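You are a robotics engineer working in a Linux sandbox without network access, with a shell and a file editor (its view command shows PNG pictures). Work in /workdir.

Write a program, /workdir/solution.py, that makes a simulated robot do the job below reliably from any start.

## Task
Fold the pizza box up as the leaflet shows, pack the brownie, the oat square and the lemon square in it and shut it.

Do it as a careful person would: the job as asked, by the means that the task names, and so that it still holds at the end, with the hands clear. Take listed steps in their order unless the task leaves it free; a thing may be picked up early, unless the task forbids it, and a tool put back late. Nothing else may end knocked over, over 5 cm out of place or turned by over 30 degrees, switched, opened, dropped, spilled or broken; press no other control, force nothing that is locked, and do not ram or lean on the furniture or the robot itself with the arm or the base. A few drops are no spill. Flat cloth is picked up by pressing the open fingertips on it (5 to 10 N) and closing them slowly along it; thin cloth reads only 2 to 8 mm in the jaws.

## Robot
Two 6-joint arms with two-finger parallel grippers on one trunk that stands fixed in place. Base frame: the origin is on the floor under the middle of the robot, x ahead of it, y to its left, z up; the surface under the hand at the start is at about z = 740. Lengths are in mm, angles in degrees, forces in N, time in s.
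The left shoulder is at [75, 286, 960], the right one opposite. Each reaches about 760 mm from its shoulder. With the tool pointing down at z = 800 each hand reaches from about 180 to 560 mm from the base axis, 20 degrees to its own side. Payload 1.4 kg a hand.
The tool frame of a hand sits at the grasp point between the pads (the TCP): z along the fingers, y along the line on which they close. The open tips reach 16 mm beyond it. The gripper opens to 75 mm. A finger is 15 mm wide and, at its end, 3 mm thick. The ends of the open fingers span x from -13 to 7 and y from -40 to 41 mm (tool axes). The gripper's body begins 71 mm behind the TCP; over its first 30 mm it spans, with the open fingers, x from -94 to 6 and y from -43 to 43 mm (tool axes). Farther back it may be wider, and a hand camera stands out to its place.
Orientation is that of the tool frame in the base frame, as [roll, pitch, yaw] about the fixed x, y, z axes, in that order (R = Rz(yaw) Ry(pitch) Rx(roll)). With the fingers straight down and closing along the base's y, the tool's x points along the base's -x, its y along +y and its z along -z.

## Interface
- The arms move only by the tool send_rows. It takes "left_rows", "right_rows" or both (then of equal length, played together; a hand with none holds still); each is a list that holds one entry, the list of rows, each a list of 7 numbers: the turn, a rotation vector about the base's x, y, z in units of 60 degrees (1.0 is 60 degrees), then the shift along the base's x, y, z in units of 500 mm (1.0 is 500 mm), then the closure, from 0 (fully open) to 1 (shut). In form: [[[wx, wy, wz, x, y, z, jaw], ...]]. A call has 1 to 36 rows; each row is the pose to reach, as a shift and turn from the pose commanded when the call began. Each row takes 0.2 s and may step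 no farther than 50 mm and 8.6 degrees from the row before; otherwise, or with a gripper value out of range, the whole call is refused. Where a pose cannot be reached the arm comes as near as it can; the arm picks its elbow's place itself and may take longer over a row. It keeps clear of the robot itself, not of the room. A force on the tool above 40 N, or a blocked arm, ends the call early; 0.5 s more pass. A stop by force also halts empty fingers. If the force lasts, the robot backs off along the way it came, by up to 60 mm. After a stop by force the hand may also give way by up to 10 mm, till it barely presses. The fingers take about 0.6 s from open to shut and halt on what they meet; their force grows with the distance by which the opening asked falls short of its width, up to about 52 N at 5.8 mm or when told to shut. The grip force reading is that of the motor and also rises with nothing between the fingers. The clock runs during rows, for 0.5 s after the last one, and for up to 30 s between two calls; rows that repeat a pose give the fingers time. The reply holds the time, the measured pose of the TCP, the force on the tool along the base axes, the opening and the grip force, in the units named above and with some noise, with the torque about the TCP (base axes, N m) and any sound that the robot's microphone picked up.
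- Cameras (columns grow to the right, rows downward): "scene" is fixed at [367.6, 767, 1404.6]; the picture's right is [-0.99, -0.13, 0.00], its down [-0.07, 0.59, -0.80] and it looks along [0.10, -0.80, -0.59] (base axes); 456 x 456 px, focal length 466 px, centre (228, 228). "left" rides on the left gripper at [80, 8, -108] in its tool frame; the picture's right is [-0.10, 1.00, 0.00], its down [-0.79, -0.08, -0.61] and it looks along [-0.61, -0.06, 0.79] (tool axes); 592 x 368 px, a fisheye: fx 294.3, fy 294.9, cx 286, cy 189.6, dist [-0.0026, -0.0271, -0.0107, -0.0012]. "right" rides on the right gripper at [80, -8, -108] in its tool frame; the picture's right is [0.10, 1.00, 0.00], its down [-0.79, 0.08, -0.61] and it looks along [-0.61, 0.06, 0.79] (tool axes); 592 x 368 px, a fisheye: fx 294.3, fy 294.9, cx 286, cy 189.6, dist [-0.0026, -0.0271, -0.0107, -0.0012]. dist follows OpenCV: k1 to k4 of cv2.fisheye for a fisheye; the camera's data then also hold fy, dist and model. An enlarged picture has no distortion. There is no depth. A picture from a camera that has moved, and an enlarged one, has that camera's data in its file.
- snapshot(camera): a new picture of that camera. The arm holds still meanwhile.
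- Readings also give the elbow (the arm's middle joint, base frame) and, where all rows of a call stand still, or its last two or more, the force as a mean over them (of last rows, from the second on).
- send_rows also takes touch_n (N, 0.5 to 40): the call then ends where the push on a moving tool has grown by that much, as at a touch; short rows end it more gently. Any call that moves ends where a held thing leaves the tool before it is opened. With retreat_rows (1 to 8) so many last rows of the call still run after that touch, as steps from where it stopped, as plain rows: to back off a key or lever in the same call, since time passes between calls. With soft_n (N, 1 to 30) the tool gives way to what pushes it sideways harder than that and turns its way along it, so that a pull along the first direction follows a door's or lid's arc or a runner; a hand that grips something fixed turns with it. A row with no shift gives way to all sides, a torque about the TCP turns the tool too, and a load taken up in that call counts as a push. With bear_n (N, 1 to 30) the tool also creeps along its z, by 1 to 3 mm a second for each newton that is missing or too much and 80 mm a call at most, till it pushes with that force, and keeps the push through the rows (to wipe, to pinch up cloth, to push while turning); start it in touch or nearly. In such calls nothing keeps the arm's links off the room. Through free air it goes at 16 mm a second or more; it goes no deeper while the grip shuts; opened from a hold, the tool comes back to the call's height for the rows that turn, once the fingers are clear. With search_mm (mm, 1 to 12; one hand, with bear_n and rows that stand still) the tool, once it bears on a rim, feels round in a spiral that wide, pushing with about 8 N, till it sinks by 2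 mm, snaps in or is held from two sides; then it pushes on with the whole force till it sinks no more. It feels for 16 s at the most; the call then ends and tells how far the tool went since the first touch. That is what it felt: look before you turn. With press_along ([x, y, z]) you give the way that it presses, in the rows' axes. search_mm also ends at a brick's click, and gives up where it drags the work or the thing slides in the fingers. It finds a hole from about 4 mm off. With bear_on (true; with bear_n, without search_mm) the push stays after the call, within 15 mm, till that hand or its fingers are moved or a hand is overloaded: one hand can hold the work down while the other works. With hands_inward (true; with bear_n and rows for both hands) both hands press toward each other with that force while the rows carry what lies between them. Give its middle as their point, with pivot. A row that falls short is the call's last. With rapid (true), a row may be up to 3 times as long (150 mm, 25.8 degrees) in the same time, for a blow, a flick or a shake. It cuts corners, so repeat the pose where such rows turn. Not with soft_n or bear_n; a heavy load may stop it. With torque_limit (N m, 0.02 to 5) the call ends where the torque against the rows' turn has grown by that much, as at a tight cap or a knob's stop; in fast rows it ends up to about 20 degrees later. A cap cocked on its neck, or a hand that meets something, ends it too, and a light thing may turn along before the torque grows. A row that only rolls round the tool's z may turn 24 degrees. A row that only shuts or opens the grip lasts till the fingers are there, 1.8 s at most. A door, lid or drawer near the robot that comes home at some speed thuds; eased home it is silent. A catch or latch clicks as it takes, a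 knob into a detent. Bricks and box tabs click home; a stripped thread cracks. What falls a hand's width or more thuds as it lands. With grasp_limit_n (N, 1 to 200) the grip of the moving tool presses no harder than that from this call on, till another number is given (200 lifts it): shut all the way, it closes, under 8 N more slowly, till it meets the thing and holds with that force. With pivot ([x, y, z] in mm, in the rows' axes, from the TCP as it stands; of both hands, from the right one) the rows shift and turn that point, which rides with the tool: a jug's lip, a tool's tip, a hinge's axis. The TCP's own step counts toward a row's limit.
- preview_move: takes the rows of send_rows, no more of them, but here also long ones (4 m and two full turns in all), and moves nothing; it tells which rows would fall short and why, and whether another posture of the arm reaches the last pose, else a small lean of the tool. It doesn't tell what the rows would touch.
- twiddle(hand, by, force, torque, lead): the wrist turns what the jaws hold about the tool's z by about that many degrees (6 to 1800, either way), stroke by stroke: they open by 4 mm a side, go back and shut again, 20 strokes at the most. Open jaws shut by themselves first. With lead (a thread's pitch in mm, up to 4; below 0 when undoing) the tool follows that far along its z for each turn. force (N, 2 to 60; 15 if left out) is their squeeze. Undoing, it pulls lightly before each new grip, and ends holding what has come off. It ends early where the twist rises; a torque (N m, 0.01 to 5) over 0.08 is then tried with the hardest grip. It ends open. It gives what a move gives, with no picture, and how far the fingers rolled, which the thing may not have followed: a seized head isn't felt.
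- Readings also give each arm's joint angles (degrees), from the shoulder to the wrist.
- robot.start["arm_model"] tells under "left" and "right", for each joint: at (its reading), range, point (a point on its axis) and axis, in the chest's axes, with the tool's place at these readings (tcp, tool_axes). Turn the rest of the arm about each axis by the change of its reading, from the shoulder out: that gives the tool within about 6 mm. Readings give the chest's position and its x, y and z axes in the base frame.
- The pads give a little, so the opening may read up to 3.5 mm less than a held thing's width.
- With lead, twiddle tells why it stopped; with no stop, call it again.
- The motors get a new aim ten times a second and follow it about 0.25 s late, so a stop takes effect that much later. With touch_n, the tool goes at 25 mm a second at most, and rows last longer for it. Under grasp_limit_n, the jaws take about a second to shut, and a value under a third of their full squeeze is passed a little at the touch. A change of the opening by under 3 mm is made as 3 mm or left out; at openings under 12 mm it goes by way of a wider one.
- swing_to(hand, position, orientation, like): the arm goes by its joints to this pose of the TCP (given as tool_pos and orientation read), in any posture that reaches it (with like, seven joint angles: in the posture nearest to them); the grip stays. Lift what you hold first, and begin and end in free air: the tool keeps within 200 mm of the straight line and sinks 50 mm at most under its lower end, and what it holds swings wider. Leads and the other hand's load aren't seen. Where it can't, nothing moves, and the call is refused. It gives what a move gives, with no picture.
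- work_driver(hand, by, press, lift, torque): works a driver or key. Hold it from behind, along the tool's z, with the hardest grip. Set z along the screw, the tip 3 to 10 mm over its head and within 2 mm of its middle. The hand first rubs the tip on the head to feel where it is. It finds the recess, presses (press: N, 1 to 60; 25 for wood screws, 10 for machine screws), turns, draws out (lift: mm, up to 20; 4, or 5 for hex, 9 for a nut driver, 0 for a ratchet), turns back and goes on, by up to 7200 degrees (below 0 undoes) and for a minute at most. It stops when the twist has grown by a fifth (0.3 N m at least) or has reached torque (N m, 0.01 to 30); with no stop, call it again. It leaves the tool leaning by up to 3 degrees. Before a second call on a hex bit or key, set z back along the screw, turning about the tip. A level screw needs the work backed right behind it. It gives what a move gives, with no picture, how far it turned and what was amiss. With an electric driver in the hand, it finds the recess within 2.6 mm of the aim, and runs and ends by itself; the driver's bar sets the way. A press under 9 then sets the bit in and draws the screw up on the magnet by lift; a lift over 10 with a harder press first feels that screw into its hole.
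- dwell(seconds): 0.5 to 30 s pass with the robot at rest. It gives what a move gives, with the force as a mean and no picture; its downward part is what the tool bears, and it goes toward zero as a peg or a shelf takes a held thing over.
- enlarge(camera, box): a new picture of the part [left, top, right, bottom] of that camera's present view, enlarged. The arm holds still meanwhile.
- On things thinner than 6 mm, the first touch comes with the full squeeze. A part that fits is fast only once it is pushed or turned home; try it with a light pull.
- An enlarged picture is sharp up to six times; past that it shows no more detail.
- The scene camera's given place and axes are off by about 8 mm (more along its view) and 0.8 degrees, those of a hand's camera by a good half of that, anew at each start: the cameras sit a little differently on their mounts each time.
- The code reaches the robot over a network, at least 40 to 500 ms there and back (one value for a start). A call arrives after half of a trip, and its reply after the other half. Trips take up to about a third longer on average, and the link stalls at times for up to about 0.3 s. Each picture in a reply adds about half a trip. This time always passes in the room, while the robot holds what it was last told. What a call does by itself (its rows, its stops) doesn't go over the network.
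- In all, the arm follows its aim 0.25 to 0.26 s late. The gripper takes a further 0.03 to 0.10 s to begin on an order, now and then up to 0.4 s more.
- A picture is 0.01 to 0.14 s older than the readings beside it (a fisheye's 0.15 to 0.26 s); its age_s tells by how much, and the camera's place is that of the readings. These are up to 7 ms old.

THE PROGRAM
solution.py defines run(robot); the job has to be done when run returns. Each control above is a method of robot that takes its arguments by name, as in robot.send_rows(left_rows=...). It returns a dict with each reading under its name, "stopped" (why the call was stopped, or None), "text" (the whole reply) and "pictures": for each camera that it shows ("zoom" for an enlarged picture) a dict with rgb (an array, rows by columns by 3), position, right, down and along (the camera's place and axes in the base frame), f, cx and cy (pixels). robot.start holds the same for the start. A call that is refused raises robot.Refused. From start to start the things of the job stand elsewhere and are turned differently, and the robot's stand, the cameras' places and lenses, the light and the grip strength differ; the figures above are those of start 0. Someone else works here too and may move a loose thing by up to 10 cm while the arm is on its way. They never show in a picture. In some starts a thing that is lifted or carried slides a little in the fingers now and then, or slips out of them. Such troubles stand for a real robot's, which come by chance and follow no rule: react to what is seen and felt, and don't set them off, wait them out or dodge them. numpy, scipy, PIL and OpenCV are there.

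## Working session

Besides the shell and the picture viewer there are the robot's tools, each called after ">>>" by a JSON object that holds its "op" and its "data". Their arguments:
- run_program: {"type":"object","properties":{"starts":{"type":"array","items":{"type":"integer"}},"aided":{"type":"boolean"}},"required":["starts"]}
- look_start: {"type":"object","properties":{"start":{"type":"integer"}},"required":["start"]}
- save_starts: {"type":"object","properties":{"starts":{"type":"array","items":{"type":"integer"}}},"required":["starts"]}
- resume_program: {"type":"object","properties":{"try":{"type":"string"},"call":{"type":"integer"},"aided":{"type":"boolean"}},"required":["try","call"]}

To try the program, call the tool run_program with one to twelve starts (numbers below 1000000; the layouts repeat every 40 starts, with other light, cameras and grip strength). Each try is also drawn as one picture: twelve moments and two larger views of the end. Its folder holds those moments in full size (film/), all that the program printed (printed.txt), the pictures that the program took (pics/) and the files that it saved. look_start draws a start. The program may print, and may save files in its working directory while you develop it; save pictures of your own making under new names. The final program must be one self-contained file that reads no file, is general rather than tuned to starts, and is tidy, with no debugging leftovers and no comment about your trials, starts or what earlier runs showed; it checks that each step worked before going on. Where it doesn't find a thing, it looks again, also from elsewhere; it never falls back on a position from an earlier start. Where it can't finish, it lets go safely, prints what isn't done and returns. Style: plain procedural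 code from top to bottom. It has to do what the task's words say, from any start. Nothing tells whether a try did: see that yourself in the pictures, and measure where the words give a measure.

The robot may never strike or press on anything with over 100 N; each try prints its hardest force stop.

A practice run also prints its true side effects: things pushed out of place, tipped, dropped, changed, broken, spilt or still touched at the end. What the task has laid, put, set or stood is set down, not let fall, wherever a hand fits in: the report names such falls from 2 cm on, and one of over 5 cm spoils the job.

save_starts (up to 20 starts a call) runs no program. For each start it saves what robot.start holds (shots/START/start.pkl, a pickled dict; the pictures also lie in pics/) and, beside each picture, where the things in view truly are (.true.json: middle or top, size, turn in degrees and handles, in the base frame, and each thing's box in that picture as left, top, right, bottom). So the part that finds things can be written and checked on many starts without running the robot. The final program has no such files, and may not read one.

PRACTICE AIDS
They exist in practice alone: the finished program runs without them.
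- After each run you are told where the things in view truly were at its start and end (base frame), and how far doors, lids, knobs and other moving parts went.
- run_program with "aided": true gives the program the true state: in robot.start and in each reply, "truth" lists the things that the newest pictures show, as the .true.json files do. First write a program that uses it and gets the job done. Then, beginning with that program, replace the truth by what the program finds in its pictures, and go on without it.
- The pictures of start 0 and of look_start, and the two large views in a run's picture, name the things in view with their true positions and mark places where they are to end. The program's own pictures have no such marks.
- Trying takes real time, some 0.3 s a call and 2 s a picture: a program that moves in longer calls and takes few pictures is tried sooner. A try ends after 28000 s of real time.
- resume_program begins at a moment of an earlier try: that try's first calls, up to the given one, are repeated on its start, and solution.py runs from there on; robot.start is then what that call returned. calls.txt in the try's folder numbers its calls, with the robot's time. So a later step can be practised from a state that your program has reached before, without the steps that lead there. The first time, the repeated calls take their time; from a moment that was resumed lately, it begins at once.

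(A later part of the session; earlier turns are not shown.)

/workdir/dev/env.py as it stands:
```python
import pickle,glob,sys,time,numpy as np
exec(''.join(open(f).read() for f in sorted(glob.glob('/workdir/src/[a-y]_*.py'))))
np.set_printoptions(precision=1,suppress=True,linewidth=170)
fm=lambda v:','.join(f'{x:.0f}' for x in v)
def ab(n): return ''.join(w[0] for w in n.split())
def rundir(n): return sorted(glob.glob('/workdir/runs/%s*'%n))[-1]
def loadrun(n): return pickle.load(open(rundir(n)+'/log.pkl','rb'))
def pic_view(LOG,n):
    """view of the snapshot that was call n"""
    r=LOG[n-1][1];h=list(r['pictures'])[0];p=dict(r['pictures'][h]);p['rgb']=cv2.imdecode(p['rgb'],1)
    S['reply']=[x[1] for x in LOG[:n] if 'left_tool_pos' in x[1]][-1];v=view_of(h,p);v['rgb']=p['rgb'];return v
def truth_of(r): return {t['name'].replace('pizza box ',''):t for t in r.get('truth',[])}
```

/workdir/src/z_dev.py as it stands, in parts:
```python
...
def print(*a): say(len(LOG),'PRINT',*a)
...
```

```bash
cd /workdir && cat src/f_pack.py
```

```text
# ---------------------------------------------------------------- the back wall and the lid

LID = [{'back wall': a, 'lid': b} for a in range(0, 91, 6) for b in range(0, 93, 4) if b < 2 * a + 5]
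WINGS = {s: name + ' lid wing' for s, name in SIDE.items()}


def along(a):
    return np.array([0, cosd(a), sind(a)])


def lid_point(back, lid, r):
    return np.array([0, 81.6, 1.5]) + 47.3 * along(back) + r * along(back + lid)


def lid_angle():
    return S['angles']['back wall'] + S['angles']['lid']


def peg(back, lid, x, push=0, gap=0):
    """For the right hand: its shut fingers reach in from the side and lie against the lid's outer face."""
    inward = along(back + lid + 90)
    slope, yaw = np.interp(back + lid, [40, 80, 163], [10, 0, 50]), np.interp(back + lid, [50, 95], [15, 0])
    R = turn(UP, -yaw) @ leaning(0, 90 - slope, 90)
    edge = (72 - x) * (R[:, 2] @ inward / R[0, 2] + 0.3 * abs(R[:, 1] @ inward)) + 7 * abs(R[:, 0] @ inward)
    return pose(lid_point(back, lid, 112) + x * X_AXIS - (max(4, edge) + 1.5 + gap) * inward, R, 0, F=push * inward)


def peg_sweep(back, lid, end, x):
    totals = np.linspace(back + lid, end, 9)
    backs = np.minimum(back + 0.9 * (totals - totals[0]), 90)
    return [peg(a, total - a, x, min((total - totals[0]) / 30, 2)) for a, total in zip(backs, totals)]


def clamp(tip, pitch, w=0, up=0, press=0, n=0):
    """For the left hand: the front wall is in its jaws, and the box is tipped up about its front edge."""
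    hinge = np.array([0, -83, 0])
    return pose(hinge + turn(X_AXIS, tip) @ ([-14, -78.2, 32] - hinge) + up * UP, leaning(tip, -pitch), w, F=-press * UP, n=n)


def plan_raise():
    plans, sweep = [], peg_sweep(23, 18, 118, 45)
    for (s, hand), pitch in product(SIDE.items(), (27, 18)):
        pegs = sided(s, [shifted(sweep[0], 58 * X_AXIS)] + sweep)
        clamps = sided(s, [clamp(0, pitch, 30, 70), clamp(0, pitch, 30), clamp(0, pitch, n=5), clamp(22, pitch, press=2),
                           clamp(0, pitch, press=5), clamp(0, pitch, 30, n=3)])
        (score, B), (holding, H) = merit(hand, pegs), merit(OTHER[hand], clamps)
        score = min(score, holding, on_table([0, -90, 0]), 30)
        if score > 0:
            score = min(score, apart(B, H[2:4]).min() - 15)
        plans.append((score - (27 - pitch) / 3, hand, pegs, clamps))
    return best_of(plans)


def sweep_lid(hand, pegs, clamps):
    """Tip the box so that a hand gets under the lid, and swing the lid past the upright and back."""
    holder = OTHER[hand]
    park(hand)
    approach(holder, clamps[0])
    work(holder, clamps[1:3], grasp_limit_n=200)
    if not 6 < opening(holder) < 13:
        raise Setback('the front wall is not in the jaws')
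    work(holder, clamps[3:4], swing=4)
    travel(hand, on_box(pegs)[0])
    work(hand, pegs[1:2])
    work(holder, clamps[4:5], swing=4)
    for i in range(2, len(pegs), 2):
        work(hand, pegs[i:i + 2])
        if norm(pushing(hand)) > 8:
            break
    work(hand, [dict(k, F=0 * UP) for k in pegs[i::-1]])
    work(holder, [clamps[5], clamps[0]])
    S['angles'].update({'back wall': 44, 'lid': 6})


def raise_lid(ideal):
    for _ in range(4):
        attempt(sweep_lid, *arrange(ideal, plan_raise))
        look([LID], slant=25)
        if lid_angle() > 38:
            return
    raise Unfinished('the lid does not stay up')


def on_wing(s, tilt, lean, back, lid, wing, gap=0):
    """Shut fingers against a wing's edge or outer face, with the force that holds it at this angle."""
    depth = 37.8 * sind(min(wing, 90)) - 16
    by_edge, by_tip = 37.8 * cosd(wing) + 6 - 16 * np.tan(np.radians(lean)), depth * cosd(wing) / sind(wing) + 4.5
    push = 8.3 * max(wing - S['angles'][WINGS[s]], 0) / np.interp(by_tip - by_edge, [-2, 2], [depth + 16, depth])
    tip = lid_point(back, lid, 108) + depth * along(back + lid + 90) + s * (72 + max(by_edge, by_tip) + gap) * X_AXIS
    return pose(tip, leaning(tilt, s * lean, 90), 0, F=-s * push * X_AXIS)


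def wing_way(s, first, last):
    """Come to a wing, squeeze it in, swing the lid down by it and leave. `first` and `last` are tilt and lean."""
    back, lid, rest = (S['angles'][name] for name in ('back wall', 'lid', WINGS[s]))
    beside = on_wing(s, 38, 18, back, lid, rest, 14)
    squeezing = [on_wing(s, *np.array([38, 18]) * (1 - t) + t * np.array(first), back, lid, wing)
                 for t, wing in ((0, rest), (0, (rest + 76) / 2), (0, 76), (0.3, 85), (0.65, 92), (1, 97))]
    totals, path = np.linspace(back + lid, 161, 13)[1:], ([46, 66, 88, 112, 132, 146, 161], [40, 52, 60, 72, 82, 86, 87])
    backs = np.interp(totals, *path) + (back - np.interp(back + lid, *path)) * np.linspace(0.8, 0, 12) ** 2
    swinging = [on_wing(s, *turned, a, total - a, 97) for turned, a, total in zip(np.linspace(first, last, 12), backs, totals)]
    last = dict(swinging[-1], F=np.zeros(3))
    return ([shifted(beside, [12 * s, -25, 35]), beside], squeezing, swinging,
            [shifted(last, [8 * s, 0, 2]), shifted(last, [30 * s, 0, 45])])


def plan_wings():
    options = {hand: [] for hand in HANDS}
    for (s, hand), first, last in product(SIDE.items(), product((20, 35), (50, 42)), product((0, -15, 15), (50, 40))):
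        ways = wing_way(s, first, last)
        score, B = merit(hand, sum(ways, [])[::2])
        options[hand].append((min(score, 30) - (100 - first[1] - last[1]) / 4 - abs(last[0]) / 8, B, ways))
    (a, A, left), (b, B, right) = best_of(options['left']), best_of(options['right'])
    gap = min(apart(A[i], B[i]).min() for i in (2, 4, 7, 9)) - 10 if min(a, b) > 0 else 0
    return min(a, b, gap, on_table([0, -48, 0])), {'left': left, 'right': right}


def swing_lid(ways):
    """Both hands squeeze the wings in and take the lid down by them, till they rub inside the side walls."""
    for hand in HANDS:
        park(hand)
    for hand in HANDS:
        approach(hand, ways[hand][0][0])
    move_hands({hand: on_box(ways[hand][0][1:]) for hand in HANDS}, grasp_limit_n=20)
    aims = {hand: ways[hand][1] + ways[hand][1][-1:] * 2 + ways[hand][2] + ways[hand][2][-1:] for hand in HANDS}
    trim, more, done = {hand: np.zeros(3) for hand in HANDS}, 0, []
    for i in range(len(aims['left'])):
        done.append({hand: on_box([shifted(aims[hand][i], trim[hand], F=aims[hand][i]['F'] - s * more * X_AXIS, n=4)])
                     for s, hand in SIDE.items()})
        move_hands(done[-1], wait=1)
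        miss = {hand: aims[hand][i]['p'] - to_box(fingertips(hand)) for hand in HANDS}
        if max(abs(m[2]) for m in miss.values()) > 14:
            break
        for hand in HANDS:
            trim[hand] = np.clip(trim[hand] + 0.6 * np.r_[(miss['left'][0] + miss['right'][0]) / 2, miss[hand][1:]], -18, 18)
        more = np.clip(more + 0.15 * (miss['left'][0] - miss['right'][0]) * (i > 2), -4, 5)
    else:
        S['angles'].update({'back wall': 87, 'lid': 74})
        done = []
    for step in done[-2::-1]:
        move_hands(step)
    for hand, way in ways.items():
        leaving = way[0][::-1] if done else [shifted(k, trim[hand]) for k in way[3]]
        aims[hand] = on_box([dict(k, n=8) for k in leaving])
    move_hands(aims)


def press_way(R, pull):
    """Press the lid home, pulling it back a little till its flap is behind the front wall."""
    first, half, low = (pose(lid_point(a, b, 130) + 3 * UP, R, 0) for a, b in ((86, min(lid_angle() - 86, 82)), (85, 85), (88, 92)))
    return [shifted(first, 45 * UP), shifted(first, 10 * UP), first, dict(first, F=np.array([0, pull / 2, -3])),
            dict(half, F=np.array([0, pull, -7]), n=8), dict(low, F=-9 * UP, n=5), dict(low, F=np.array([0, -2, -15]), n=4),
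            dict(low, n=5), shifted(low, 70 * UP)]


def press_lid(pull):
    ways = [press_way(R, pull) for R in LEANS[(LEANS[:, 2, 2] < -0.85) & (LEANS[:, 1, 2] > -0.3)][::5]]
    score, hand, way = best_of([(min(merit(hand, way[::2])[0], 30) - 30 * (1 + way[0]['R'][2, 2]), hand, way)
                                for hand, way in product(HANDS, ways)])
    if score < -5:
        raise Unfinished('the arms do not reach the lid')
    park(OTHER[hand])
    approach(hand, way[0])
    work(hand, way[1:5], wait=2)
    work(hand, way[5:7], wait=3)
    work(hand, way[7:])
    S['angles'].update({'back wall': 88, 'lid': 92})


def shut_lid(ideal):
    pull = 2.5
    for _ in range(8):
        if lid_angle() > 148:
            attempt(press_lid, pull)
            pull += 1.5
        else:
            attempt(swing_lid, *arrange(ideal, plan_wings))
        look([[dict(k, **{wing: 91 if sum(k.values()) > 140 else 58 for wing in WINGS.values()}) for k in LID]], slant=40)
        if lid_angle() > 175:
            return
    raise Unfinished('the lid does not stay shut')


# ---------------------------------------------------------------- the cakes

CAKE = 42.0
CAKE_SPOTS = [(0, -26), (-36, 32), (36, 32)]


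def views_on(hand, target, radius, count):
    """Pictures of a spot from different sides."""
    points = target + radius * turn(UP, np.arange(0, 360, 15)) @ X_AXIS
    Q, slants, seen = viewpoints(hand, target, 190 + 0.7 * radius, points)
    p, R = forward(hand, Q)
    eyes, score, views = p + R @ S['cameras'][hand][1][0], seen.mean(1) - 0.02 * abs(slants - 22), []
    for _ in range(min(count, len(Q))):
        best = (score - 0.1 * abs(Q - S[hand]['aim']).max(1)).argmax()
        attempt(lambda: views.append(go_and_see(hand, Q[best])))
        score -= np.exp(-norm(eyes - eyes[best]) / 90)
    return views


def find_cakes():
    attempt(park, 'left')
    views = views_on('right', np.array([430, min(S['place'][0][1] - 300, -160), TABLE + 31]), 200, 4)
    return cakes_in(views)


def cake_spots():
    """Free spots on the box's floor, the best first."""
    spots = np.array(CAKE_SPOTS + list(product(range(-42, 43, 14), range(-26, 39, 8))), float)
    for other in S['packed']:
        spots = spots[(abs(spots - other) > [50, 57]).any(1)]
    return spots


def plan_cake(middle, yaw):
    plans, local = [(-99,)], to_box(middle - 15.5 * UP)
    for spot, (s, hand), pitch, quarter in product(cake_spots()[:1], SIDE.items(), (15, 25, 35, 45), range(4)):
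        spin = yaw - yaw_of(S['place'][1]) + 90 * quarter
        held, level = turn(UP, spin) @ leaning(0, s * pitch, 90 + 90 * s), leaning(0, s * pitch, 90 + 90 * s)
        halfway = turn(UP, ((spin + 180) % 360 - 180) / 2) @ level
        gate = np.array([np.clip(local[0], -135, 135), spot[1], 62])
        taking = [pose(local + 50 * UP, held, 75), pose(local + 8 * UP, held, 75), pose(local, held, 75)]
        carrying = [pose([*local[:2], 50], held, 0), pose([*(local + gate)[:2] / 2, 52], halfway, 0), pose(gate, level, 0),
                    pose([*spot, 62], level, 0), pose([*spot, 14], level, 0), pose([*spot, 5.5], level, 0, n=2)]
        leaving = [pose([*spot, 5.5], level, 55, n=3), pose([*spot, 75], level, 55)]
        way = [shifted(k, 32 * UP) for k in taking] + [shifted(k, 8 * UP, w=CAKE) for k in carrying]
        Q, margin = backward(hand, *tool_poses(on_box(taking + carrying)))
        score = min(4 * margin.min(), merit(hand, way, ())[0], 30) - 99 * (abs(np.diff(Q[:, 5])).max() > 2)
        plans.append((score - abs(pitch - 22) / 5 - 2 * abs(Q[0, 5] - Q[-1, 5]), hand, taking, carrying, leaving))
    return best_of(plans)


def holding_cake(hand):
    if not CAKE - 6 < opening(hand) < CAKE + 5:
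        raise Setback('no cake is in the jaws')


def carry_cake(hand, taking, carrying, leaving):
    park(OTHER[hand])
    travel(hand, on_box(taking)[0], wait=1)
    if not cake_at(snapshot(hand), from_box(taking[-1]['p']) + 15.5 * UP):
        raise Setback('the cake has moved')
    work(hand, taking[1:])
    work(hand, [dict(taking[-1], w=0, n=2)], grasp_limit_n=4, wait=3)
    holding_cake(hand)
    work(hand, carrying[:-2])
    holding_cake(hand)
    work(hand, carrying[-2:])
    holding_cake(hand)
    work(hand, leaving)
    S['packed'].append(carrying[-1]['p'][:2])


def pack_cakes(ideal):
    S['packed'], cakes = [], []
    for _ in range(10):
        if not cakes:
            cakes = find_cakes()
            look()
        if cakes and not attempt(carry_cake, *arrange(ideal, plan_cake, *cakes.pop(0))):
            cakes = []
        if len(S['packed']) == 3:
            views_on('right', from_box([0, 0, 22]), 60, 2)
            look()
            return
    raise Unfinished('only %d of the cakes are in the box' % len(S['packed']))
```

```bash
cd /workdir && cat src/c_see.py; cat tmp/t_cake.py
```

```text
# ---------------------------------------------------------------- seeing the box

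def borders(outline):
    """Outward normals and offsets of the sides of a convex outline."""
    P = np.array(outline, float)
    sides = np.roll(P, -1, 0) - P
    normals = sides[:, ::-1] * [1, -1] / norm(sides)[:, None]
    normals *= np.sign(((P - P.mean(0)) * normals).sum(1))[:, None]
    return normals, (normals * P).sum(1)


BORDERS = {name: borders(panel[3]) for name, panel in PANELS.items()}


def outside(name, P):
    return (P[..., :2] @ BORDERS[name][0].T - BORDERS[name][1]).max(-1)


def rim(name):
    """Points round a panel: x, y, the way out and the kind of edge (0 crease, 1 cut, 2 slot)."""
    P, rows = np.array(PANELS[name][3], float), []
    for a, b, out in zip(P, np.roll(P, -1, 0), BORDERS[name][0]):
        for p in np.linspace(a, b, int(norm(b - a) / 5) + 2)[1:-1]:
            if not (p[1] < -178 and 21 < abs(p[0]) < 62):
                rows.append([*p, *out, min(outside(other, p + out) for other in PANELS) > 0])
    if name == 'floor':
        rows += [[s * x, y, 0, out, 2] for s in SIDE for x in range(27, 57, 5) for y, out in ((-72.1, -1), (-76.6, 1))]
    return np.array(rows, float)


RIMS = {name: rim(name) for name in PANELS}


def descendants(names):
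    found = list(names)
    for name, panel in PANELS.items():
        if panel[0] in found and name not in found:
            found.append(name)
    return found


def view_of(hand, picture):
    """A hand camera's picture, balanced on the green of the table, with the state of the arms."""
    rgb = cv2.GaussianBlur(picture['rgb'].astype('f4'), (0, 0), 0.8) + 6
    L = np.log(cv2.GaussianBlur(rgb, (0, 0), 0.9))
    red, blue = L[..., 0] - L[..., 1], L[..., 2] - L[..., 1]
    green = (red + blue < -0.2) & (abs(red - blue + 0.05) < 0.55) & (L[..., 1] > 3.4)
    balance = np.median([red[green], blue[green], L[..., 1][green]], 1) if green.sum() > 3000 else [-0.15, -0.1, 4.66]
    red, blue, q = red - balance[0], blue - balance[1], read_joints(hand)
    p, R = forward(hand, q, AS_READ)
    U, _, V = np.linalg.svd(np.array([picture['right'], picture['down'], picture['along']]).T)
    return dict(hand=hand, lens={k: picture[k] for k in ('f', 'fy', 'cx', 'cy', 'dist')},
                mount=((picture['position'] - p) @ R, R.T @ U @ V), q=q, lag=S[hand]['sent'] - q, tau=weight_torques(hand, q),
                arms=np.array([balls(h, true_joints(h), opening(h)) for h in (hand, OTHER[hand])]),
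                warmth=(rgb[..., 0] * np.exp(-balance[0]) - 0.85 * rgb[..., 1]) * np.exp(-balance[2]),
                shade=np.log(rgb[..., 0]), tint=np.stack([red, blue, L[..., 1] - balance[2]], -1),
                table=((red + blue < 0.09) & (abs(red - blue) < 0.4) & (red < 0.17) & (L[..., 1] > 3.2)).astype('f4'),
                card=((red > 0.22) & (blue < -0.04)).astype('f4'))


def camera(view, errors=None):
    """Where the camera truly was, and its axes."""
    hand, (c, C) = view['hand'], view['mount']
    errors = S['errors'][hand] if errors is None else errors
    p, R = forward(hand, view['q'] + misreading(hand, view['q'], view['lag'], errors, view['tau']), errors)
    return p + R @ (c + errors[4, :3]), R @ rot(np.radians(errors[4, 3:])) @ C


def project(lens, eye, P):
    d = (P - eye[0]) @ eye[1]
    r = np.hypot(d[..., 0], d[..., 1]) + 1e-9
    t = np.minimum(np.arctan2(r, d[..., 2]), 1.3)
    scale = t * np.polyval([*lens['dist'][::-1], 1], t * t) / r
    return d[..., :2] * scale[..., None] * [lens['f'], lens['fy']] + [lens['cx'] - 0.5, lens['cy'] - 0.5]


def sample(image, U):
    return map_coordinates(image, [U[..., 1], U[..., 0]], order=1, mode='nearest')


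def in_picture(U):
    return (abs(U[..., 1] - 184) < 179) & (np.hypot(U[..., 0] - 286, U[..., 1] - 190) < 280)


def behind_chest(eye, P):
    at = np.clip((857 - P[..., 2]) / np.maximum(eye[..., 2] - P[..., 2], 1), 0, 1)
    return np.minimum(P[..., 0], P[..., 0] + at * (eye[..., 0] - P[..., 0])) < 163


def behind_arms(arms, eye, P):
    """Which points the robot hides from the eye."""
    C, radii = arms.reshape(-1, 3) - eye, np.tile(RADII, len(arms)) + 4
    C, radii = C[norm(C) > 62], radii[norm(C) > 62]
    far = norm(P - eye)[:, None]
    along = (P - eye) / far @ C.T
    hit = ((C * C).sum(1) - along ** 2 < radii ** 2) & (along > 0) & (along < far + radii)
    return hit.any(1) | behind_chest(eye, P)


def card_ahead(frames, eye, P, margin):
    """How far before each point its line of sight first meets a panel (very negative: it meets none)."""
    first = np.full(len(P), -1e4)
    for name, (R, t) in frames.items():
        a, d = (eye - t) @ R, (P - eye) @ R
        s = (1.5 - a[2]) / (d[:, 2] + 1e-9)
        hit = (s > 0) & (outside(name, a + s[:, None] * d) < margin)
        first = np.where(hit, np.maximum(first, (1 - s) * norm(d)), first)
    return first


def edges(view, eye, place, angles, names):
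    """The edges of some panels that the camera can see, and where they should be in its picture."""
    frames, spot, parts = panel_frames(angles), (eye[0] - place[0]) @ place[1], []
    for name in names:
        (R, t), E = frames[name], RIMS[name]
        local = (spot - t) @ R
        face, out = np.sign(local[2] - 1.5), np.c_[E[:, 2:4], np.zeros(len(E))]
        blunt = (E[:, 4] == 1) & (((local[:2] - E[:, :2]) * E[:, 2:4]).sum(1) > 0) & (R[2, 2] < 0.8)
        flat = np.c_[E[:, :2], np.where(blunt, 1.5, 1.5 + 1.5 * face)]
        across = np.cross(np.cross(UP, out), flat - local)
        across *= (np.sign((across * (out - 0.15 * face * UP)).sum(1)) / (norm(across) + 1e-9))[:, None]
        parts.append((np.full(len(E), list(PANELS).index(name)), flat, E[:, 4], flat @ R.T + t, across @ R.T))
    panel, flat, kind, P, across = (np.concatenate(column) for column in zip(*parts))
    world = P @ place[1].T + place[0]
    U = project(view['lens'], eye, world)
    normal = project(view['lens'], eye, world + across @ place[1].T) - U
    skyline = (card_ahead(frames, spot, P + 5 * across, 0) < -9e3) | (kind == 2)
    seen = (in_picture(U) & ~behind_arms(view['arms'], eye[0], world) & (skyline | (kind > 0))
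            & (card_ahead(frames, spot, P - 0.5 * across, 2) < np.where(kind == 2, 5, 16)))
    found = dict(panel=panel, flat=flat, kind=kind, U=U, normal=normal / (norm(normal)[:, None] + 1e-9), skyline=skyline)
    return {key: value[seen] for key, value in found.items()}


def profiles(image, E, steps):
    return sample(image, E['U'][:, None] + E['normal'][:, None] * steps[:, None])


def snap(view, E, reach):
    """Keep the edge points where the card ends within so many pixels, and move them there."""
    steps = np.arange(-reach - 1.25, reach + 1.3, 0.25)
    v = profiles(view['warmth'], E, steps)
    drop = (v[:, :-10] - v[:, 10:]) / (v[:, :-10] + v[:, 10:] + 0.5)
    k = ((v[:, :-10] - v[:, 10:]) * (drop > 0.06) * (1 - 0.3 * abs(steps[5:-5]) / reach)).argmax(1)
    good = E['skyline'] & (k > 0) & (k < drop.shape[1] - 1)
    moved = dict(E, U=E['U'] + E['normal'] * steps[5:-5][k][:, None])
    return {key: value[good] for key, value in moved.items()}


def misfit(view, eye, place, frames, E):
    R, t = (np.array(column)[E['panel']] for column in zip(*frames.values()))
    U = project(view['lens'], eye, (times(R, E['flat']) + t) @ place[1].T + place[0])
    return ((U - E['U']) * E['normal']).sum(1)


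def fit(view, place, angles, names, hinges=(), slack=1, reaches=(14, 7, 4, 2.5, 2.5), shift=30):
    """Bring the box, and some of its hinges, onto its skyline in a picture. Also gives the edge points that agree."""
    eye, x = camera(view), np.zeros(6 + len(hinges))
    spread = np.r_[shift, shift, slack, 0.15 * slack, 0.15 * slack, shift / 4, [5] * len(hinges)]

    def state(x):
        return ((place[0] + x[:3], rot(np.radians(x[3:6])) @ place[1]),
                dict(angles, **{name: angles[name] + change for name, change in zip(hinges, x[6:])}))

    def residuals(x):
        moved, bent = state(x)
        d = misfit(view, eye, moved, panel_frames(bent), E) / scale
        return np.r_[d / np.sqrt(1 + d * d / 2) * np.where(E['kind'] > 0, 0.5, 0.25), x / spread]

    for reach in reaches:
        expected = edges(view, eye, *state(x), names)
        E, scale = snap(view, expected, reach), reach / 3.5
        x = least_squares(residuals, x, x_scale=spread, max_nfev=8).x
    place, angles = state(x)
    close = abs(misfit(view, eye, place, panel_frames(angles), E)) < 1.3
    return place, angles, {key: value[close] for key, value in E.items()}, close.sum() / (expected['skyline'].sum() + 20)


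def search(views, place, angles, names, far, turned):
    """The pose near `place` at which the box best covers the card in the pictures and leaves the table free."""
    frames = panel_frames(angles)
    inner = card_points(angles, [name for name in PANELS if name not in names])[::11]
    ring = np.mgrid[-170:171:16, -230:370:16, 0:1].reshape(3, -1).T.astype(float)
    gap = cKDTree(card_points(angles)[:, :2]).query(ring[:, :2])[0]
    ring, parts = ring[(gap > 8) & (gap < 40)], []
    for view in views:
        eye = camera(view)
        free = ring[card_ahead(frames, (eye[0] - place[0]) @ place[1], ring, 5) < -9e3]
        vote = view['card'] - view['table']
        parts += [(view['lens'], eye, inner, vote), (view['lens'], eye, free, -vote)]
    best = spot_of(place)
    for step, spin, steps, spins in ((18, 6, int(far / 18), int(turned / 6)), (6, 2, 2, 2)):
        tries = best + np.mgrid[-steps:steps + 1, -steps:steps + 1, -spins:spins + 1].reshape(3, -1).T * [step, step, spin]
        R, score = inverse(turn(UP, tries[:, 2])), 0
        for lens, eye, P, vote in parts:
            U = project(lens, eye, P @ R + np.c_[tries[:, :2], np.full(len(tries), TABLE)][:, None])
            column, row = np.clip(U[..., 0], 0, 591).astype(int), np.clip(U[..., 1], 0, 367).astype(int)
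            score = score + (vote[row, column] * in_picture(U)).sum(1)
        best = tries[score.argmax()]
    return placed(*best)


def evidence(view, angles, names):
    """How well the picture bears out some panels at these angles."""
    eye, steps = camera(view), np.arange(-3, 3.1, 1)
    E = edges(view, eye, S['place'], angles, names)
    warmth, shade = profiles(view['warmth'], E, steps), profiles(view['shade'], E, steps)
    inner, outer = warmth[:, :2].mean(1), warmth[:, -2:].mean(1)
    ends = np.clip((inner - outer) / (inner + 0.1) / 0.45, 0, 1)
    line = np.clip(np.maximum(shade[:, 0], shade[:, -1]) - shade[:, 2:5].mean(1), 0, 0.3) / 0.3
    P = from_box(card_points(angles, [name for name in PANELS if name not in names])[::3])
    U = project(view['lens'], eye, P)
    return (np.where(E['skyline'], ends, line) - 0.4).sum() - 0.5 * sample(view['table'], U[in_picture(U)]).sum()


def locate(view, choices=()):
    """Find the box in a picture. Each choice is a list of ways in which some hinges may now stand."""
    doubtful = descendants([name for options in choices for name in options[0]])
    known = [name for name in PANELS if name not in doubtful]
    place, _, _, quality = fit(view, S['place'], S['angles'], known)
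    if quality < 0.7:
        again = fit(view, search([view], S['place'], S['angles'], known, 130, 36), S['angles'], known)
        place = again[0] if again[3] > quality else place
    before, angles, S['place'] = S['place'], dict(S['angles']), place
    for options in choices:
        names = descendants(options[0])
        angles.update(max(options, key=lambda option: evidence(view, dict(angles, **option), names)))
    if angles['inner wall'] == LATCHED['inner wall']:
        angles.update(LATCHED)
    hinges = [name for name, panel in PANELS.items() if angles[name] != LATCHED.get(name)
              and (angles[name] > 5 or angles.get(panel[0], 0) > 60)]
    place, angles, _, quality = fit(view, place, angles, PANELS, hinges, 1, (4, 2.5, 2.5))
    S['place'] = before
    return placed(*spot_of(place)), angles, quality


def calibrate(views):
    """Fit the arms' errors and the blank's pose to the edge points found in pictures of the flat blank."""
    frames, start = panel_frames({}), spot_of(S['place'])
    free = ERROR_SPREAD > 0

    def state(x):
        errors = {hand: ERRORS.copy() for hand in HANDS}
        for hand, part in zip(HANDS, np.split(x[3:], 2)):
            errors[hand][free] += part * ERROR_SPREAD[free]
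        return placed(*(start + 20 * x[:3])), errors

    def residuals(x):
        place, errors = state(x)
        d = [misfit(view, camera(view, errors[view['hand']]), place, frames, view['edges']) for view in views]
        astray = [(forward(hand, Q_USUAL + misreading(hand, Q_USUAL, errors=errors[hand]), errors[hand])[0]
                   - forward(hand, Q_USUAL, AS_READ)[0]) / 4 for hand in HANDS]
        return np.concatenate([x] + astray + [v * np.sqrt(16 / len(v) / (1 + np.mean(v * v) / 9) ** 0.5) for v in d])

    return state(least_squares(residuals, np.zeros(3 + 2 * free.sum()), max_nfev=12).x)


exec(open('/workdir/dev/env.py').read())
import json
from PIL import Image
CAKE=42
def squares(views, middle, radius, top, step=1.5):
    axis = np.arange(-radius, radius + 1, step)
    grid, half, found = np.dstack([*np.meshgrid(axis, axis, indexing='ij'), 0 * np.add.outer(axis, axis)]), round(CAKE / 2 / step), []
    for yaw in range(0, 90, 6):
        P, sides, count, inner = grid @ turn(UP, yaw).T + [*middle[:2], top], 0, 0.3, 0
        for view in views:
            U = project(view['lens'], camera(view), P)
            tint = cv2.remap(view['tint'] * np.float32(WT), U.astype('f4'), None, cv2.INTER_LINEAR)
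            warm = cv2.blur(((tint[..., 0] > 0.24*WT[0]) & in_picture(U)).astype('f4'), (2*half-3,) * 2)
            parts = []
            for a, kernel in enumerate(((2 * half - 4, 1), (1, 2 * half - 4))):
                line = cv2.blur(tint, kernel)
                change = norm(np.roll(line, 1, a) - np.roll(line, -1, a))
                parts += [np.roll(change / (change + C0), s * half, a) for s in SIDE]
            seen = warm > 0.85
            sides, count = sides + np.array(parts) * seen, count + in_picture(U)
        score = np.exp(np.log(sides / count + 0.02).mean(0))
        peaks = (score == cv2.dilate(score, np.ones((15, 15)))) & (score > 0.15)
        found += [(s, p, yaw) for s, p in zip(score[peaks], P[peaks])]
    best = []
    for square in sorted(found, key=lambda f: -f[0]):
        if all(norm(square[1] - other[1]) > 40 for other in best): best.append(square)
    return best
LAY=pickle.load(open('/workdir/tmp/lay.pkl','rb'))
WT=[2,1.5,1];C0=.12
S['errors']={h:ERRORS for h in HANDS}
for s in range(40):
    st=pickle.load(open(f'/workdir/shots/{s}/start.pkl','rb'));S['reply']=st
    for h in HANDS: take_over(h,75)
    v=view_of('right',st['pictures']['right']);T=LAY[s]
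    C={n:np.array([*T[n]['centre'][:2],771]) for n in('brownie','oat square','lemon square') if n in T}
    eye=camera(v);vis={n:c for n,c in C.items() if in_picture(project(v['lens'],eye,c)) and not behind_arms(v['arms'],eye[0],c+np.array([[0,0,0],[20,20,0],[-20,20,0],[20,-20,0],[-20,-20,0.]])).any() and norm(c-eye[0])<430}
    if 'brownie' not in vis: continue
    F=squares([v],C['oat square'],200,771);o=''
    for sc,p,yaw in F[:5]:
        n=min(C,key=lambda n:norm(C[n]-p));d=norm(C[n]-p)
        o+=f" {n[0] if d<25 else '-'}{sc:.2f}"+(f"({d:.0f},{(yaw-T[n]['yaw']+45)%90-45:.0f})" if d<25 else '')
    print(s,''.join(n[0] for n in vis),o)
```

```bash
cd /workdir && sed -n '/^def ear_way/,/^def fold_ear/p' tmp/src_ctx8/e_fold.py; cat dev/ed.py; for s in 0 6 9 13 27 34 39; do grep -E "look.*(fe|be)" runs/059_start$s/out.txt | cut -c1-110 | head -7; echo; done
```

```text
def ear_way(sx, sy, pitch, end, r=43, z=22):
    """Sweep an ear round with the inner finger and pinch it against its side wall; and the way back."""
    R, depth, start = leaning(pitch, 0, 90), 43 - z, S['angles'][ear_name(sx, sy)]
    edge = 7 + depth * np.tan(np.radians(max(pitch, 0))) if sy > 0 else 6 + (depth - 2) * np.tan(np.radians(41 - pitch))
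    lean = cosd(S['angles'][SIDE[sx] + ' side'])
    wall = 76.5 + 30 * lean

    def at(e, up=0):
        inner = wall - r * sind(e) + 1.5 * cosd(e) + 5 * np.clip(3 * cosd(e), 0, 1)
        w = max(wall + 1.5 + np.interp(e, [125, 150], [7, 0]) - inner, 13)
        push = np.interp(e, [start, start + 20, 125, 150], [0, 2, 3, 0]) * np.array([-sx * cosd(e), -sy * sind(e), 0])
        rise = (2 + r * lean) * max(sind(e), 0)
        return pose([sx * (inner + w / 2), sy * (78.25 + r * cosd(e) + 1.5 * sind(e) + edge), z + rise + up], R, w, F=push)

    sweep = [at(start - 14, 45), at(start - 14)] + [at(e) for e in np.arange(end, start - 14, -8)[::-1]]
    return sweep, [dict(k, F=np.zeros(3)) for k in [at(e) for e in (150, 135, 120, 105, 90, 72)] + [at(72, 45)]]


def plan_ear(sx, sy):
    spots = [(x, y, 3) for x in (-45, 0, 45) for y in (-112, -45, 0, 45, 112) if np.hypot(x - 60 * sx, y - 78 * sy) > 90]
    plans = [(-99,)]
    for hand in HANDS:
        own = [(*merit(hand, ear_way(sx, sy, pitch, 166)[0][::2]), pitch) for pitch in (0, 12, 24)]
        if best_of(own)[0] > best_of(plans)[0]:
            options = holds(OTHER[hand], spots, 15)
            for score, B, pitch in own:
                clear, hold = best_hold(options, B)
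                plans.append((min(min(score, 36) - (pitch / 10 if sy > 0 else (24 - pitch) / 4), clear), hand, pitch, hold))
    return best_of(plans)


def sweep_ear(sx, sy, end, hand, pitch, hold):
    hold_down(OTHER[hand], hold, 15)
    sweep, back = ear_way(sx, sy, pitch, end)
    approach(hand, sweep[0])
    work(hand, sweep[1:-5], grasp_limit_n=200)
    work(hand, sweep[-5:], wait=1)
    work(hand, back)
    park(hand)
    lift_off(OTHER[hand])


def fold_ear(sx, sy, ideal):
def sub(f,a,b,n=1):
    s=open('/workdir/src/'+f).read(); assert s.count(a)>=1,(f,a); assert n==0 or s.count(a)==n,(f,a,s.count(a)); open('/workdir/src/'+f,'w').write(s.replace(a,b))
def cut(f,a,b,new):
    """replace from the start of a up to the start of b"""
    s=open('/workdir/src/'+f).read();i=s.index(a);j=s.index(b,i+1) if b else len(s);open('/workdir/src/'+f,'w').write(s[:i]+new+s[j:])
A,B,C,D,E,F,G,Z='a_arm.py b_box.py c_see.py d_look.py e_fold.py f_pack.py g_run.py z_dev.py'.split()
168 look r q0.82 d0,1,-0 ls81/81 lfe47/49 | 418,130,-103 
180 look r q0.83 d0,0,-0 ls79/79 lfe90/88 | 419,130,-103 
193 look BAD l q0.57 d-1,-2,-0 rs80/80 rfe3/56 | 424,133,-100 
205 look l q0.85 d-1,-2,0 rs77/77 rfe86/86 | 429,129,-100 
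218 look r q0.78 d0,1,-0 ls77/76 lbe90/90 | 431,130,-100 
230 look r q0.84 d0,-2,-0 rs76/76 rbe86/87 | 432,131,-100 
266 look BAD r q0.68 d0,2,0 fw49/52 wt26/23 iw35/9 rs81/65 rfe85/75 | 458,116,-100 fw52

131 look l q0.77 d-0,-0,0 rs84/84 rfe0/-10 rbe-0/-10 | 340,243,-102 
151 look BAD r q0.77 d-1,1,-0 ls83/83 lfe94/47 | 420,241,-80 
163 look BAD r q0.87 d-1,-0,-0 ls82/83 lfe94/87 | 423,247,-81 
183 look l q0.86 d-0,0,-0 rs85/84 rfe16/15 | 370,199,-78 
195 look l q0.87 d1,1,0 rs86/84 rfe38/38 | 371,190,-75 
207 look l q0.86 d0,1,-0 rs85/84 rfe53/52 | 380,181,-69 
219 look l q0.83 d0,1,-0 rs81/79 rfe90/89 | 380,181,-69 

157 look r q0.85 d0,-1,-0 ls79/80 lfe-6/-4 | 443,213,-75 
170 look r q0.82 d0,1,-0 ls81/82 lfe47/48 | 451,215,-78 
183 look BAD r q0.67 d-0,-0,-1 ls75/76 lfe92/87 | 452,216,-78 
196 look l q0.86 d-2,-0,0 rs83/82 rfe61/59 | 454,215,-78 
208 look l q0.86 d-2,1,0 rs80/80 rfe89/89 | 454,215,-78 
221 look r q0.82 d0,-0,0 ls75/76 lbe89/88 | 454,215,-78 
233 look r q0.84 d1,0,-1 rs77/77 rbe84/86 | 454,215,-77 

184 look BAD r q0.79 d0,-0,-1 ls82/83 lfe94/47 | 369,217,-101 
191 look r q0.84 d0,-1,-1 ls83/83 lfe44/47 | 369,218,-101 
203 look r q0.85 d1,-0,-1 ls82/82 lfe48/50 | 369,219,-102 
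224 look r q0.89 d1,-1,-1 ls83/83 lfe51/52 | 355,144,-94 
236 look r q0.90 d1,0,0 ls83/83 lfe52/53 | 360,151,-98 

114 look l q0.76 d-2,-0,0 ls82/83 lbe-1/-7 | 346,233,-89 
188 look r q0.83 d-2,-3,-0 ls83/83 lfe48/49 | 418,197,-70 
209 look r q0.85 d-2,-1,0 ls80/80 lfe90/86 | 357,180,-77 
222 look l q0.82 d-2,-1,0 rs84/83 rfe27/25 | 358,180,-77 
234 look l q0.84 d-2,0,-0 rs84/83 rfe40/38 | 366,172,-72 
246 look l q0.84 d-0,-1,-0 rs84/83 rfe54/51 | 373,162,-68 
258 look BAD l q0.89 d-1,-1,-0 rs79/79 rfe96/86 | 373,159,-68 

152 look r q0.79 d0,2,0 ls82/83 lfe48/50 | 356,100,-97 
164 look r q0.87 d1,1,-1 ls79/79 lfe90/86 | 356,100,-96 
177 look BAD l q0.58 d0,-0,0 rs82/82 rfe7/19 | 360,93,-93 
189 look l q0.82 d-1,0,0 rs83/82 rfe39/38 | 364,83,-89 
201 look l q0.88 d-0,0,0 rs83/82 rfe53/52 | 367,76,-86 
213 look l q0.78 d0,2,-0 rs82/82 rfe53/53 | 371,70,-83 
225 look l q0.89 d0,1,0 rs82/82 rfe55/54 | 375,67,-82 

182 look r q0.88 d1,3,0 ls83/83 lfe-5/-5 | 399,145,-90 
194 look r q0.87 d-2,2,0 ls82/83 lfe46/47 | 406,142,-94 
206 look r q0.89 d-0,1,1 ls82/81 lfe94/89 | 406,141,-94 
219 look l q0.88 d-2,-2,1 rs77/76 rfe14/13 | 406,141,-94 
238 look l q0.88 d-2,-2,-0 rs77/76 rfe24/23 | 400,152,-89 
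250 look BAD l q0.81 d-2,-2,0 rs77/76 rfe98/51 | 401,148,-88 
262 look l q0.89 d-2,-1,0 rs77/76 rfe56/56 | 402,140,-86 
```

```bash
cd /workdir && awk -v a=165 -v b=202 '{n=($1=="!!")?$2:$1} n>=a&&n<=b' runs/059_start34/out.txt | grep -v glance | cut -c1-150; echo; awk -v a=140 -v b=152 '{n=($1=="!!")?$2:$1} n>=a&&n<=b' runs/059_start34/out.txt | grep -v glance | cut -c1-150; echo;  awk -v a=147 -v b=180 '{n=($1=="!!")?$2:$1} n>=a&&n<=b' runs/060_start3/out.txt | grep -v glance | cut -c1-150
```

```text
168   . l -45,112,3 e-0,3,4 F1,-0,-18 w0.0 | 356,100,-96 
171   . r 67,-77,28 e16,-10,-1 F0,3,-0 w44.0 | 360,93,-93 rfe19 rs71
172   . r 76,-59,24 e10,-26,8 F-2,4,-6 w12.9 | 361,93,-93 rs87
173   . r 67,-115,75 e0,0,-2 F0,0,2 w44.0 | 360,93,-93 
175   . l -43,112,73 e-0,1,1 F0,0,1 w0.0 | 360,93,-93 rs82
177 look BAD l q0.58 d0,-0,0 rs82/82 rfe7/19 | 360,93,-93 
177 => plan_ear 1 -1
177 planned right score 30 n1 cpu3 t438 360,92,-93
180   . l 0,112,3 e-3,5,4 F2,0,-17 w0.0 | 360,93,-93 
183   . r 67,-75,28 e-4,-10,7 F2,4,-2 w42.9 | 364,85,-89 rfe86 rs89
184   . r 77,-59,24 e-11,-23,13 F1,4,-6 w12.9 | 364,83,-89 rfe97 rs92
185   . r 67,-115,75 e-0,1,-1 F0,0,2 w44.4 | 364,83,-89 rfe38
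187   . l 3,112,73 e-0,1,1 F-0,-0,-0 w0.0 | 364,83,-89 rs82
189 look l q0.82 d-1,0,0 rs83/82 rfe39/38 | 364,83,-89 
189 => plan_ear 1 -1
189 planned right score 30 n1 cpu3 t471 364,82,-88
192   . l 0,112,3 e-2,3,3 F2,0,-16 w0.0 | 363,83,-89 
195   . r 67,-74,28 e-2,-13,6 F1,4,-2 w41.4 | 367,77,-86 rfe91 rs86
196   . r 78,-59,23 e-6,-27,12 F1,4,-7 w12.9 | 367,76,-86 rfe94 rs89
197   . r 67,-115,74 e-1,-1,-1 F0,1,1 w44.4 | 367,76,-86 rfe52
199   . l 2,114,73 e1,2,1 F0,0,-1 w0.0 | 367,76,-86 rs82
201 look l q0.88 d-0,0,0 rs83/82 rfe53/52 | 367,76,-86 
201 => plan_ear 1 -1
201 planned right score 30 n1 cpu3 t500 367,75,-85

143   . r -0,112,3 e-3,1,4 F-2,1,-14 w0.0 | 353,88,-91 
146   . l -67,-77,29 e-1,-16,3 F-2,4,-0 w44.0 | 357,96,-95 lfe89 ls91
147   . l -76,-59,24 e7,-27,11 F-2,4,-5 w13.3 | 357,100,-97 lfe94
148   . l -68,-115,75 e2,-1,0 F-1,1,3 w44.8 | 357,100,-97 lfe50
150   . r -1,111,73 e-2,1,0 F-0,0,-0 w0.0 | 356,100,-97 ls83
152 look r q0.79 d0,2,0 ls82/83 lfe48/50 | 356,100,-97 
152 => plan_ear -1 -1
152 planned left score 30 n1 cpu2 t375 357,101,-96

147 look l q0.80 d-1,0,0 rs87/87 rfe2/-13 rbe-0/-14 | 350,252,-89 
147 ===== folding the ears in cpu44
147 => plan_ear -1 -1
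147 drag 350,247,-88 -> 400,180,-90
150   . l -79,0,28 e0,-0,-2 F1,-0,-4 w2.0 | 351,251,-88 
151   . l -11,50,28 e-2,-2,-2 F1,-0,-2 w2.0 | 402,185,-90 
152   . l -17,50,83 e1,0,-0 F-1,0,5 w30.0 | 402,185,-90 
154 look l q0.88 d-1,1,0  | 402,185,-90 
154 planned left score 23 n3 cpu3 t471 403,181,-90
158   . r 45,-112,3 e-2,-0,4 F-2,2,-13 w0.0 | 403,186,-90 
161   . l -69,-79,28 e-18,-20,-0 F3,2,1 w44.2 | 411,170,-96 lfe7 ls106 rbe-8
162   . l -75,-59,24 e-5,-8,-0 F1,1,-1 w12.9 | 411,169,-97 lfe2 ls96 rbe-6
163   . l -78,-115,73 e-5,0,-0 F1,0,5 w50.1 | 410,172,-96 lfe0 ls86 rbe-9
165   . r 46,-113,73 e-2,3,3 F1,-1,2 w0.0 | 411,173,-96 
167 look BAD r q0.21 d4,29,-7 ls93/86 lfe74/0 | 411,173,-96 
167 => plan_ear -1 -1
167 drag 412,168,-96 -> 400,180,-90
171   . l -78,0,28 e-1,-1,-0 F1,-0,-5 w2.1 | 411,173,-95 
172   . l -89,-22,28 e1,1,1 F-0,0,-1 w2.0 | 400,183,-89 
173   . l -93,-22,83 e-0,-0,-0 F-0,0,4 w30.0 | 400,183,-89 
175 look l q0.88 d-2,1,-0  | 400,183,-89 
175 planned left score 22 n2 cpu3 t528 399,179,-89
179   . r 45,-112,3 e-4,-1,5 F-2,2,-15 w0.0 | 400,184,-89 
```

```bash
cd /workdir && cat > dev/seq.py <<'E'
import sys,re,glob
for run in sys.argv[1:]:
  for d in sorted(glob.glob(f'runs/{run}*')):
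    try: L=open(d+'/out.txt').read().split('\n')
    except: continue
    out=[];cur=''
    for l in L:
        if '=>' in l: cur=l.split('=> plan_')[1].split()[0]
        if l.startswith('!!') and 'click' in l: out.append('CLICK')
        elif l.startswith('!!') and 'force' in l: out.append('!')
        if ' look' in l and '/' in l and cur in('ear','tip','roll'):
            out.append(cur[0]+':'+','.join(a+c for a,b,c in re.findall(r' ([a-z]+)(-?\d+)/(-?\d+)',l.split('|')[0])))
    print(d[5:],' '.join(out))
E
python3 dev/seq.py 058 059
```

```text
058_start0 
058_start27 e:rbe-12 e:rbe-12 e:lfe-15,rbe-12 e:lfe-15 e:ls71,lfe65 e:lfe91 e:lfe91 e:lfe91,rfe84 e:lfe91,lbe89 e:lfe91,rbe86 t:fw16,wt1,iw1,lfe90 r:fw16,wt1,iw1,lfe90 CLICK r:fw89,wt90,iw89,ls89,rs89,rfe90
058_start34 ! ! ! !
058_start9 
059_start0 ! e:ls81,lfe49 e:ls79,lfe88 e:rs80,rfe56 e:rs77,rfe86 e:ls76,lbe90 e:rs76,rbe87 t:fw18,wt1,iw0 r:fw52,wt39,iw12 r:fw52,wt23,iw9,rs65,rfe75 r:fw52,wt15,iw10 r:fw53,wt36,iw68,rs82,rfe86 r:fw52,wt10,iw35,ls64,lfe82 r:fw52,wt9,iw34,lfe88,rs65,rfe73
059_start13 ! ! ! ! e:ls83,lfe47 e:ls83,lfe47 e:ls82,lfe50 e:ls83,lfe52 e:ls83,lfe53
059_start24 ! ! ! e:ls78,lfe87 e:rs83,rfe8 e:rs83,rfe13 e:rs83,rfe22 e:rs83,rfe49 e:rs77,rfe89 e:ls79,lbe88 e:rs77,rbe90 t:fw18,wt0,iw0 r:fw18,wt0,iw0 r:fw14,wt0,iw0 CLICK r:fw89,wt87,iw92
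059_start27 ! ! ! e:ls83,lfe49 e:ls80,lfe86 e:rs83,rfe25 e:rs83,rfe38 e:rs83,rfe51 e:rs79,rfe86 e:ls80,lbe88 e:rs78,rbe90 t:fw17,wt1,iw0 r:fw50,wt32,iw62
059_start34 ! ! e:ls83,lfe50 e:ls79,lfe86 e:rs82,rfe19 e:rs82,rfe38 e:rs82,rfe52 e:rs82,rfe53 e:rs82,rfe54
059_start39 e:ls83,lfe-5 e:ls83,lfe47 e:ls81,lfe89 e:rs76,rfe13 e:rs76,rfe23 e:rs76,rfe51 e:rs76,rfe56 e:rs76,rfe58
059_start6 e:ls83,lfe47 e:ls83,lfe87 e:rs84,rfe15 e:rs84,rfe38 e:rs84,rfe52 e:rs79,rfe89 e:ls80,lbe88 e:rs78,rbe87 t:fw18,wt1,iw0 CLICK r:fw90,wt81,iw98
059_start9 e:ls80,lfe-4 e:ls82,lfe48 e:ls76,lfe87 e:rs82,rfe59 e:rs80,rfe89 e:ls76,lbe88 e:rs77,rbe86 t:fw18,wt1,iw0 r:fw51,wt49,iw9 r:fw50,wt24,iw6,rs66,rfe74 r:fw51,wt26,iw7 r:fw51,wt27,iw7 r:lfe87 r:fw51,wt27,iw7,lfe87 r:fw50,wt20,iw6
```

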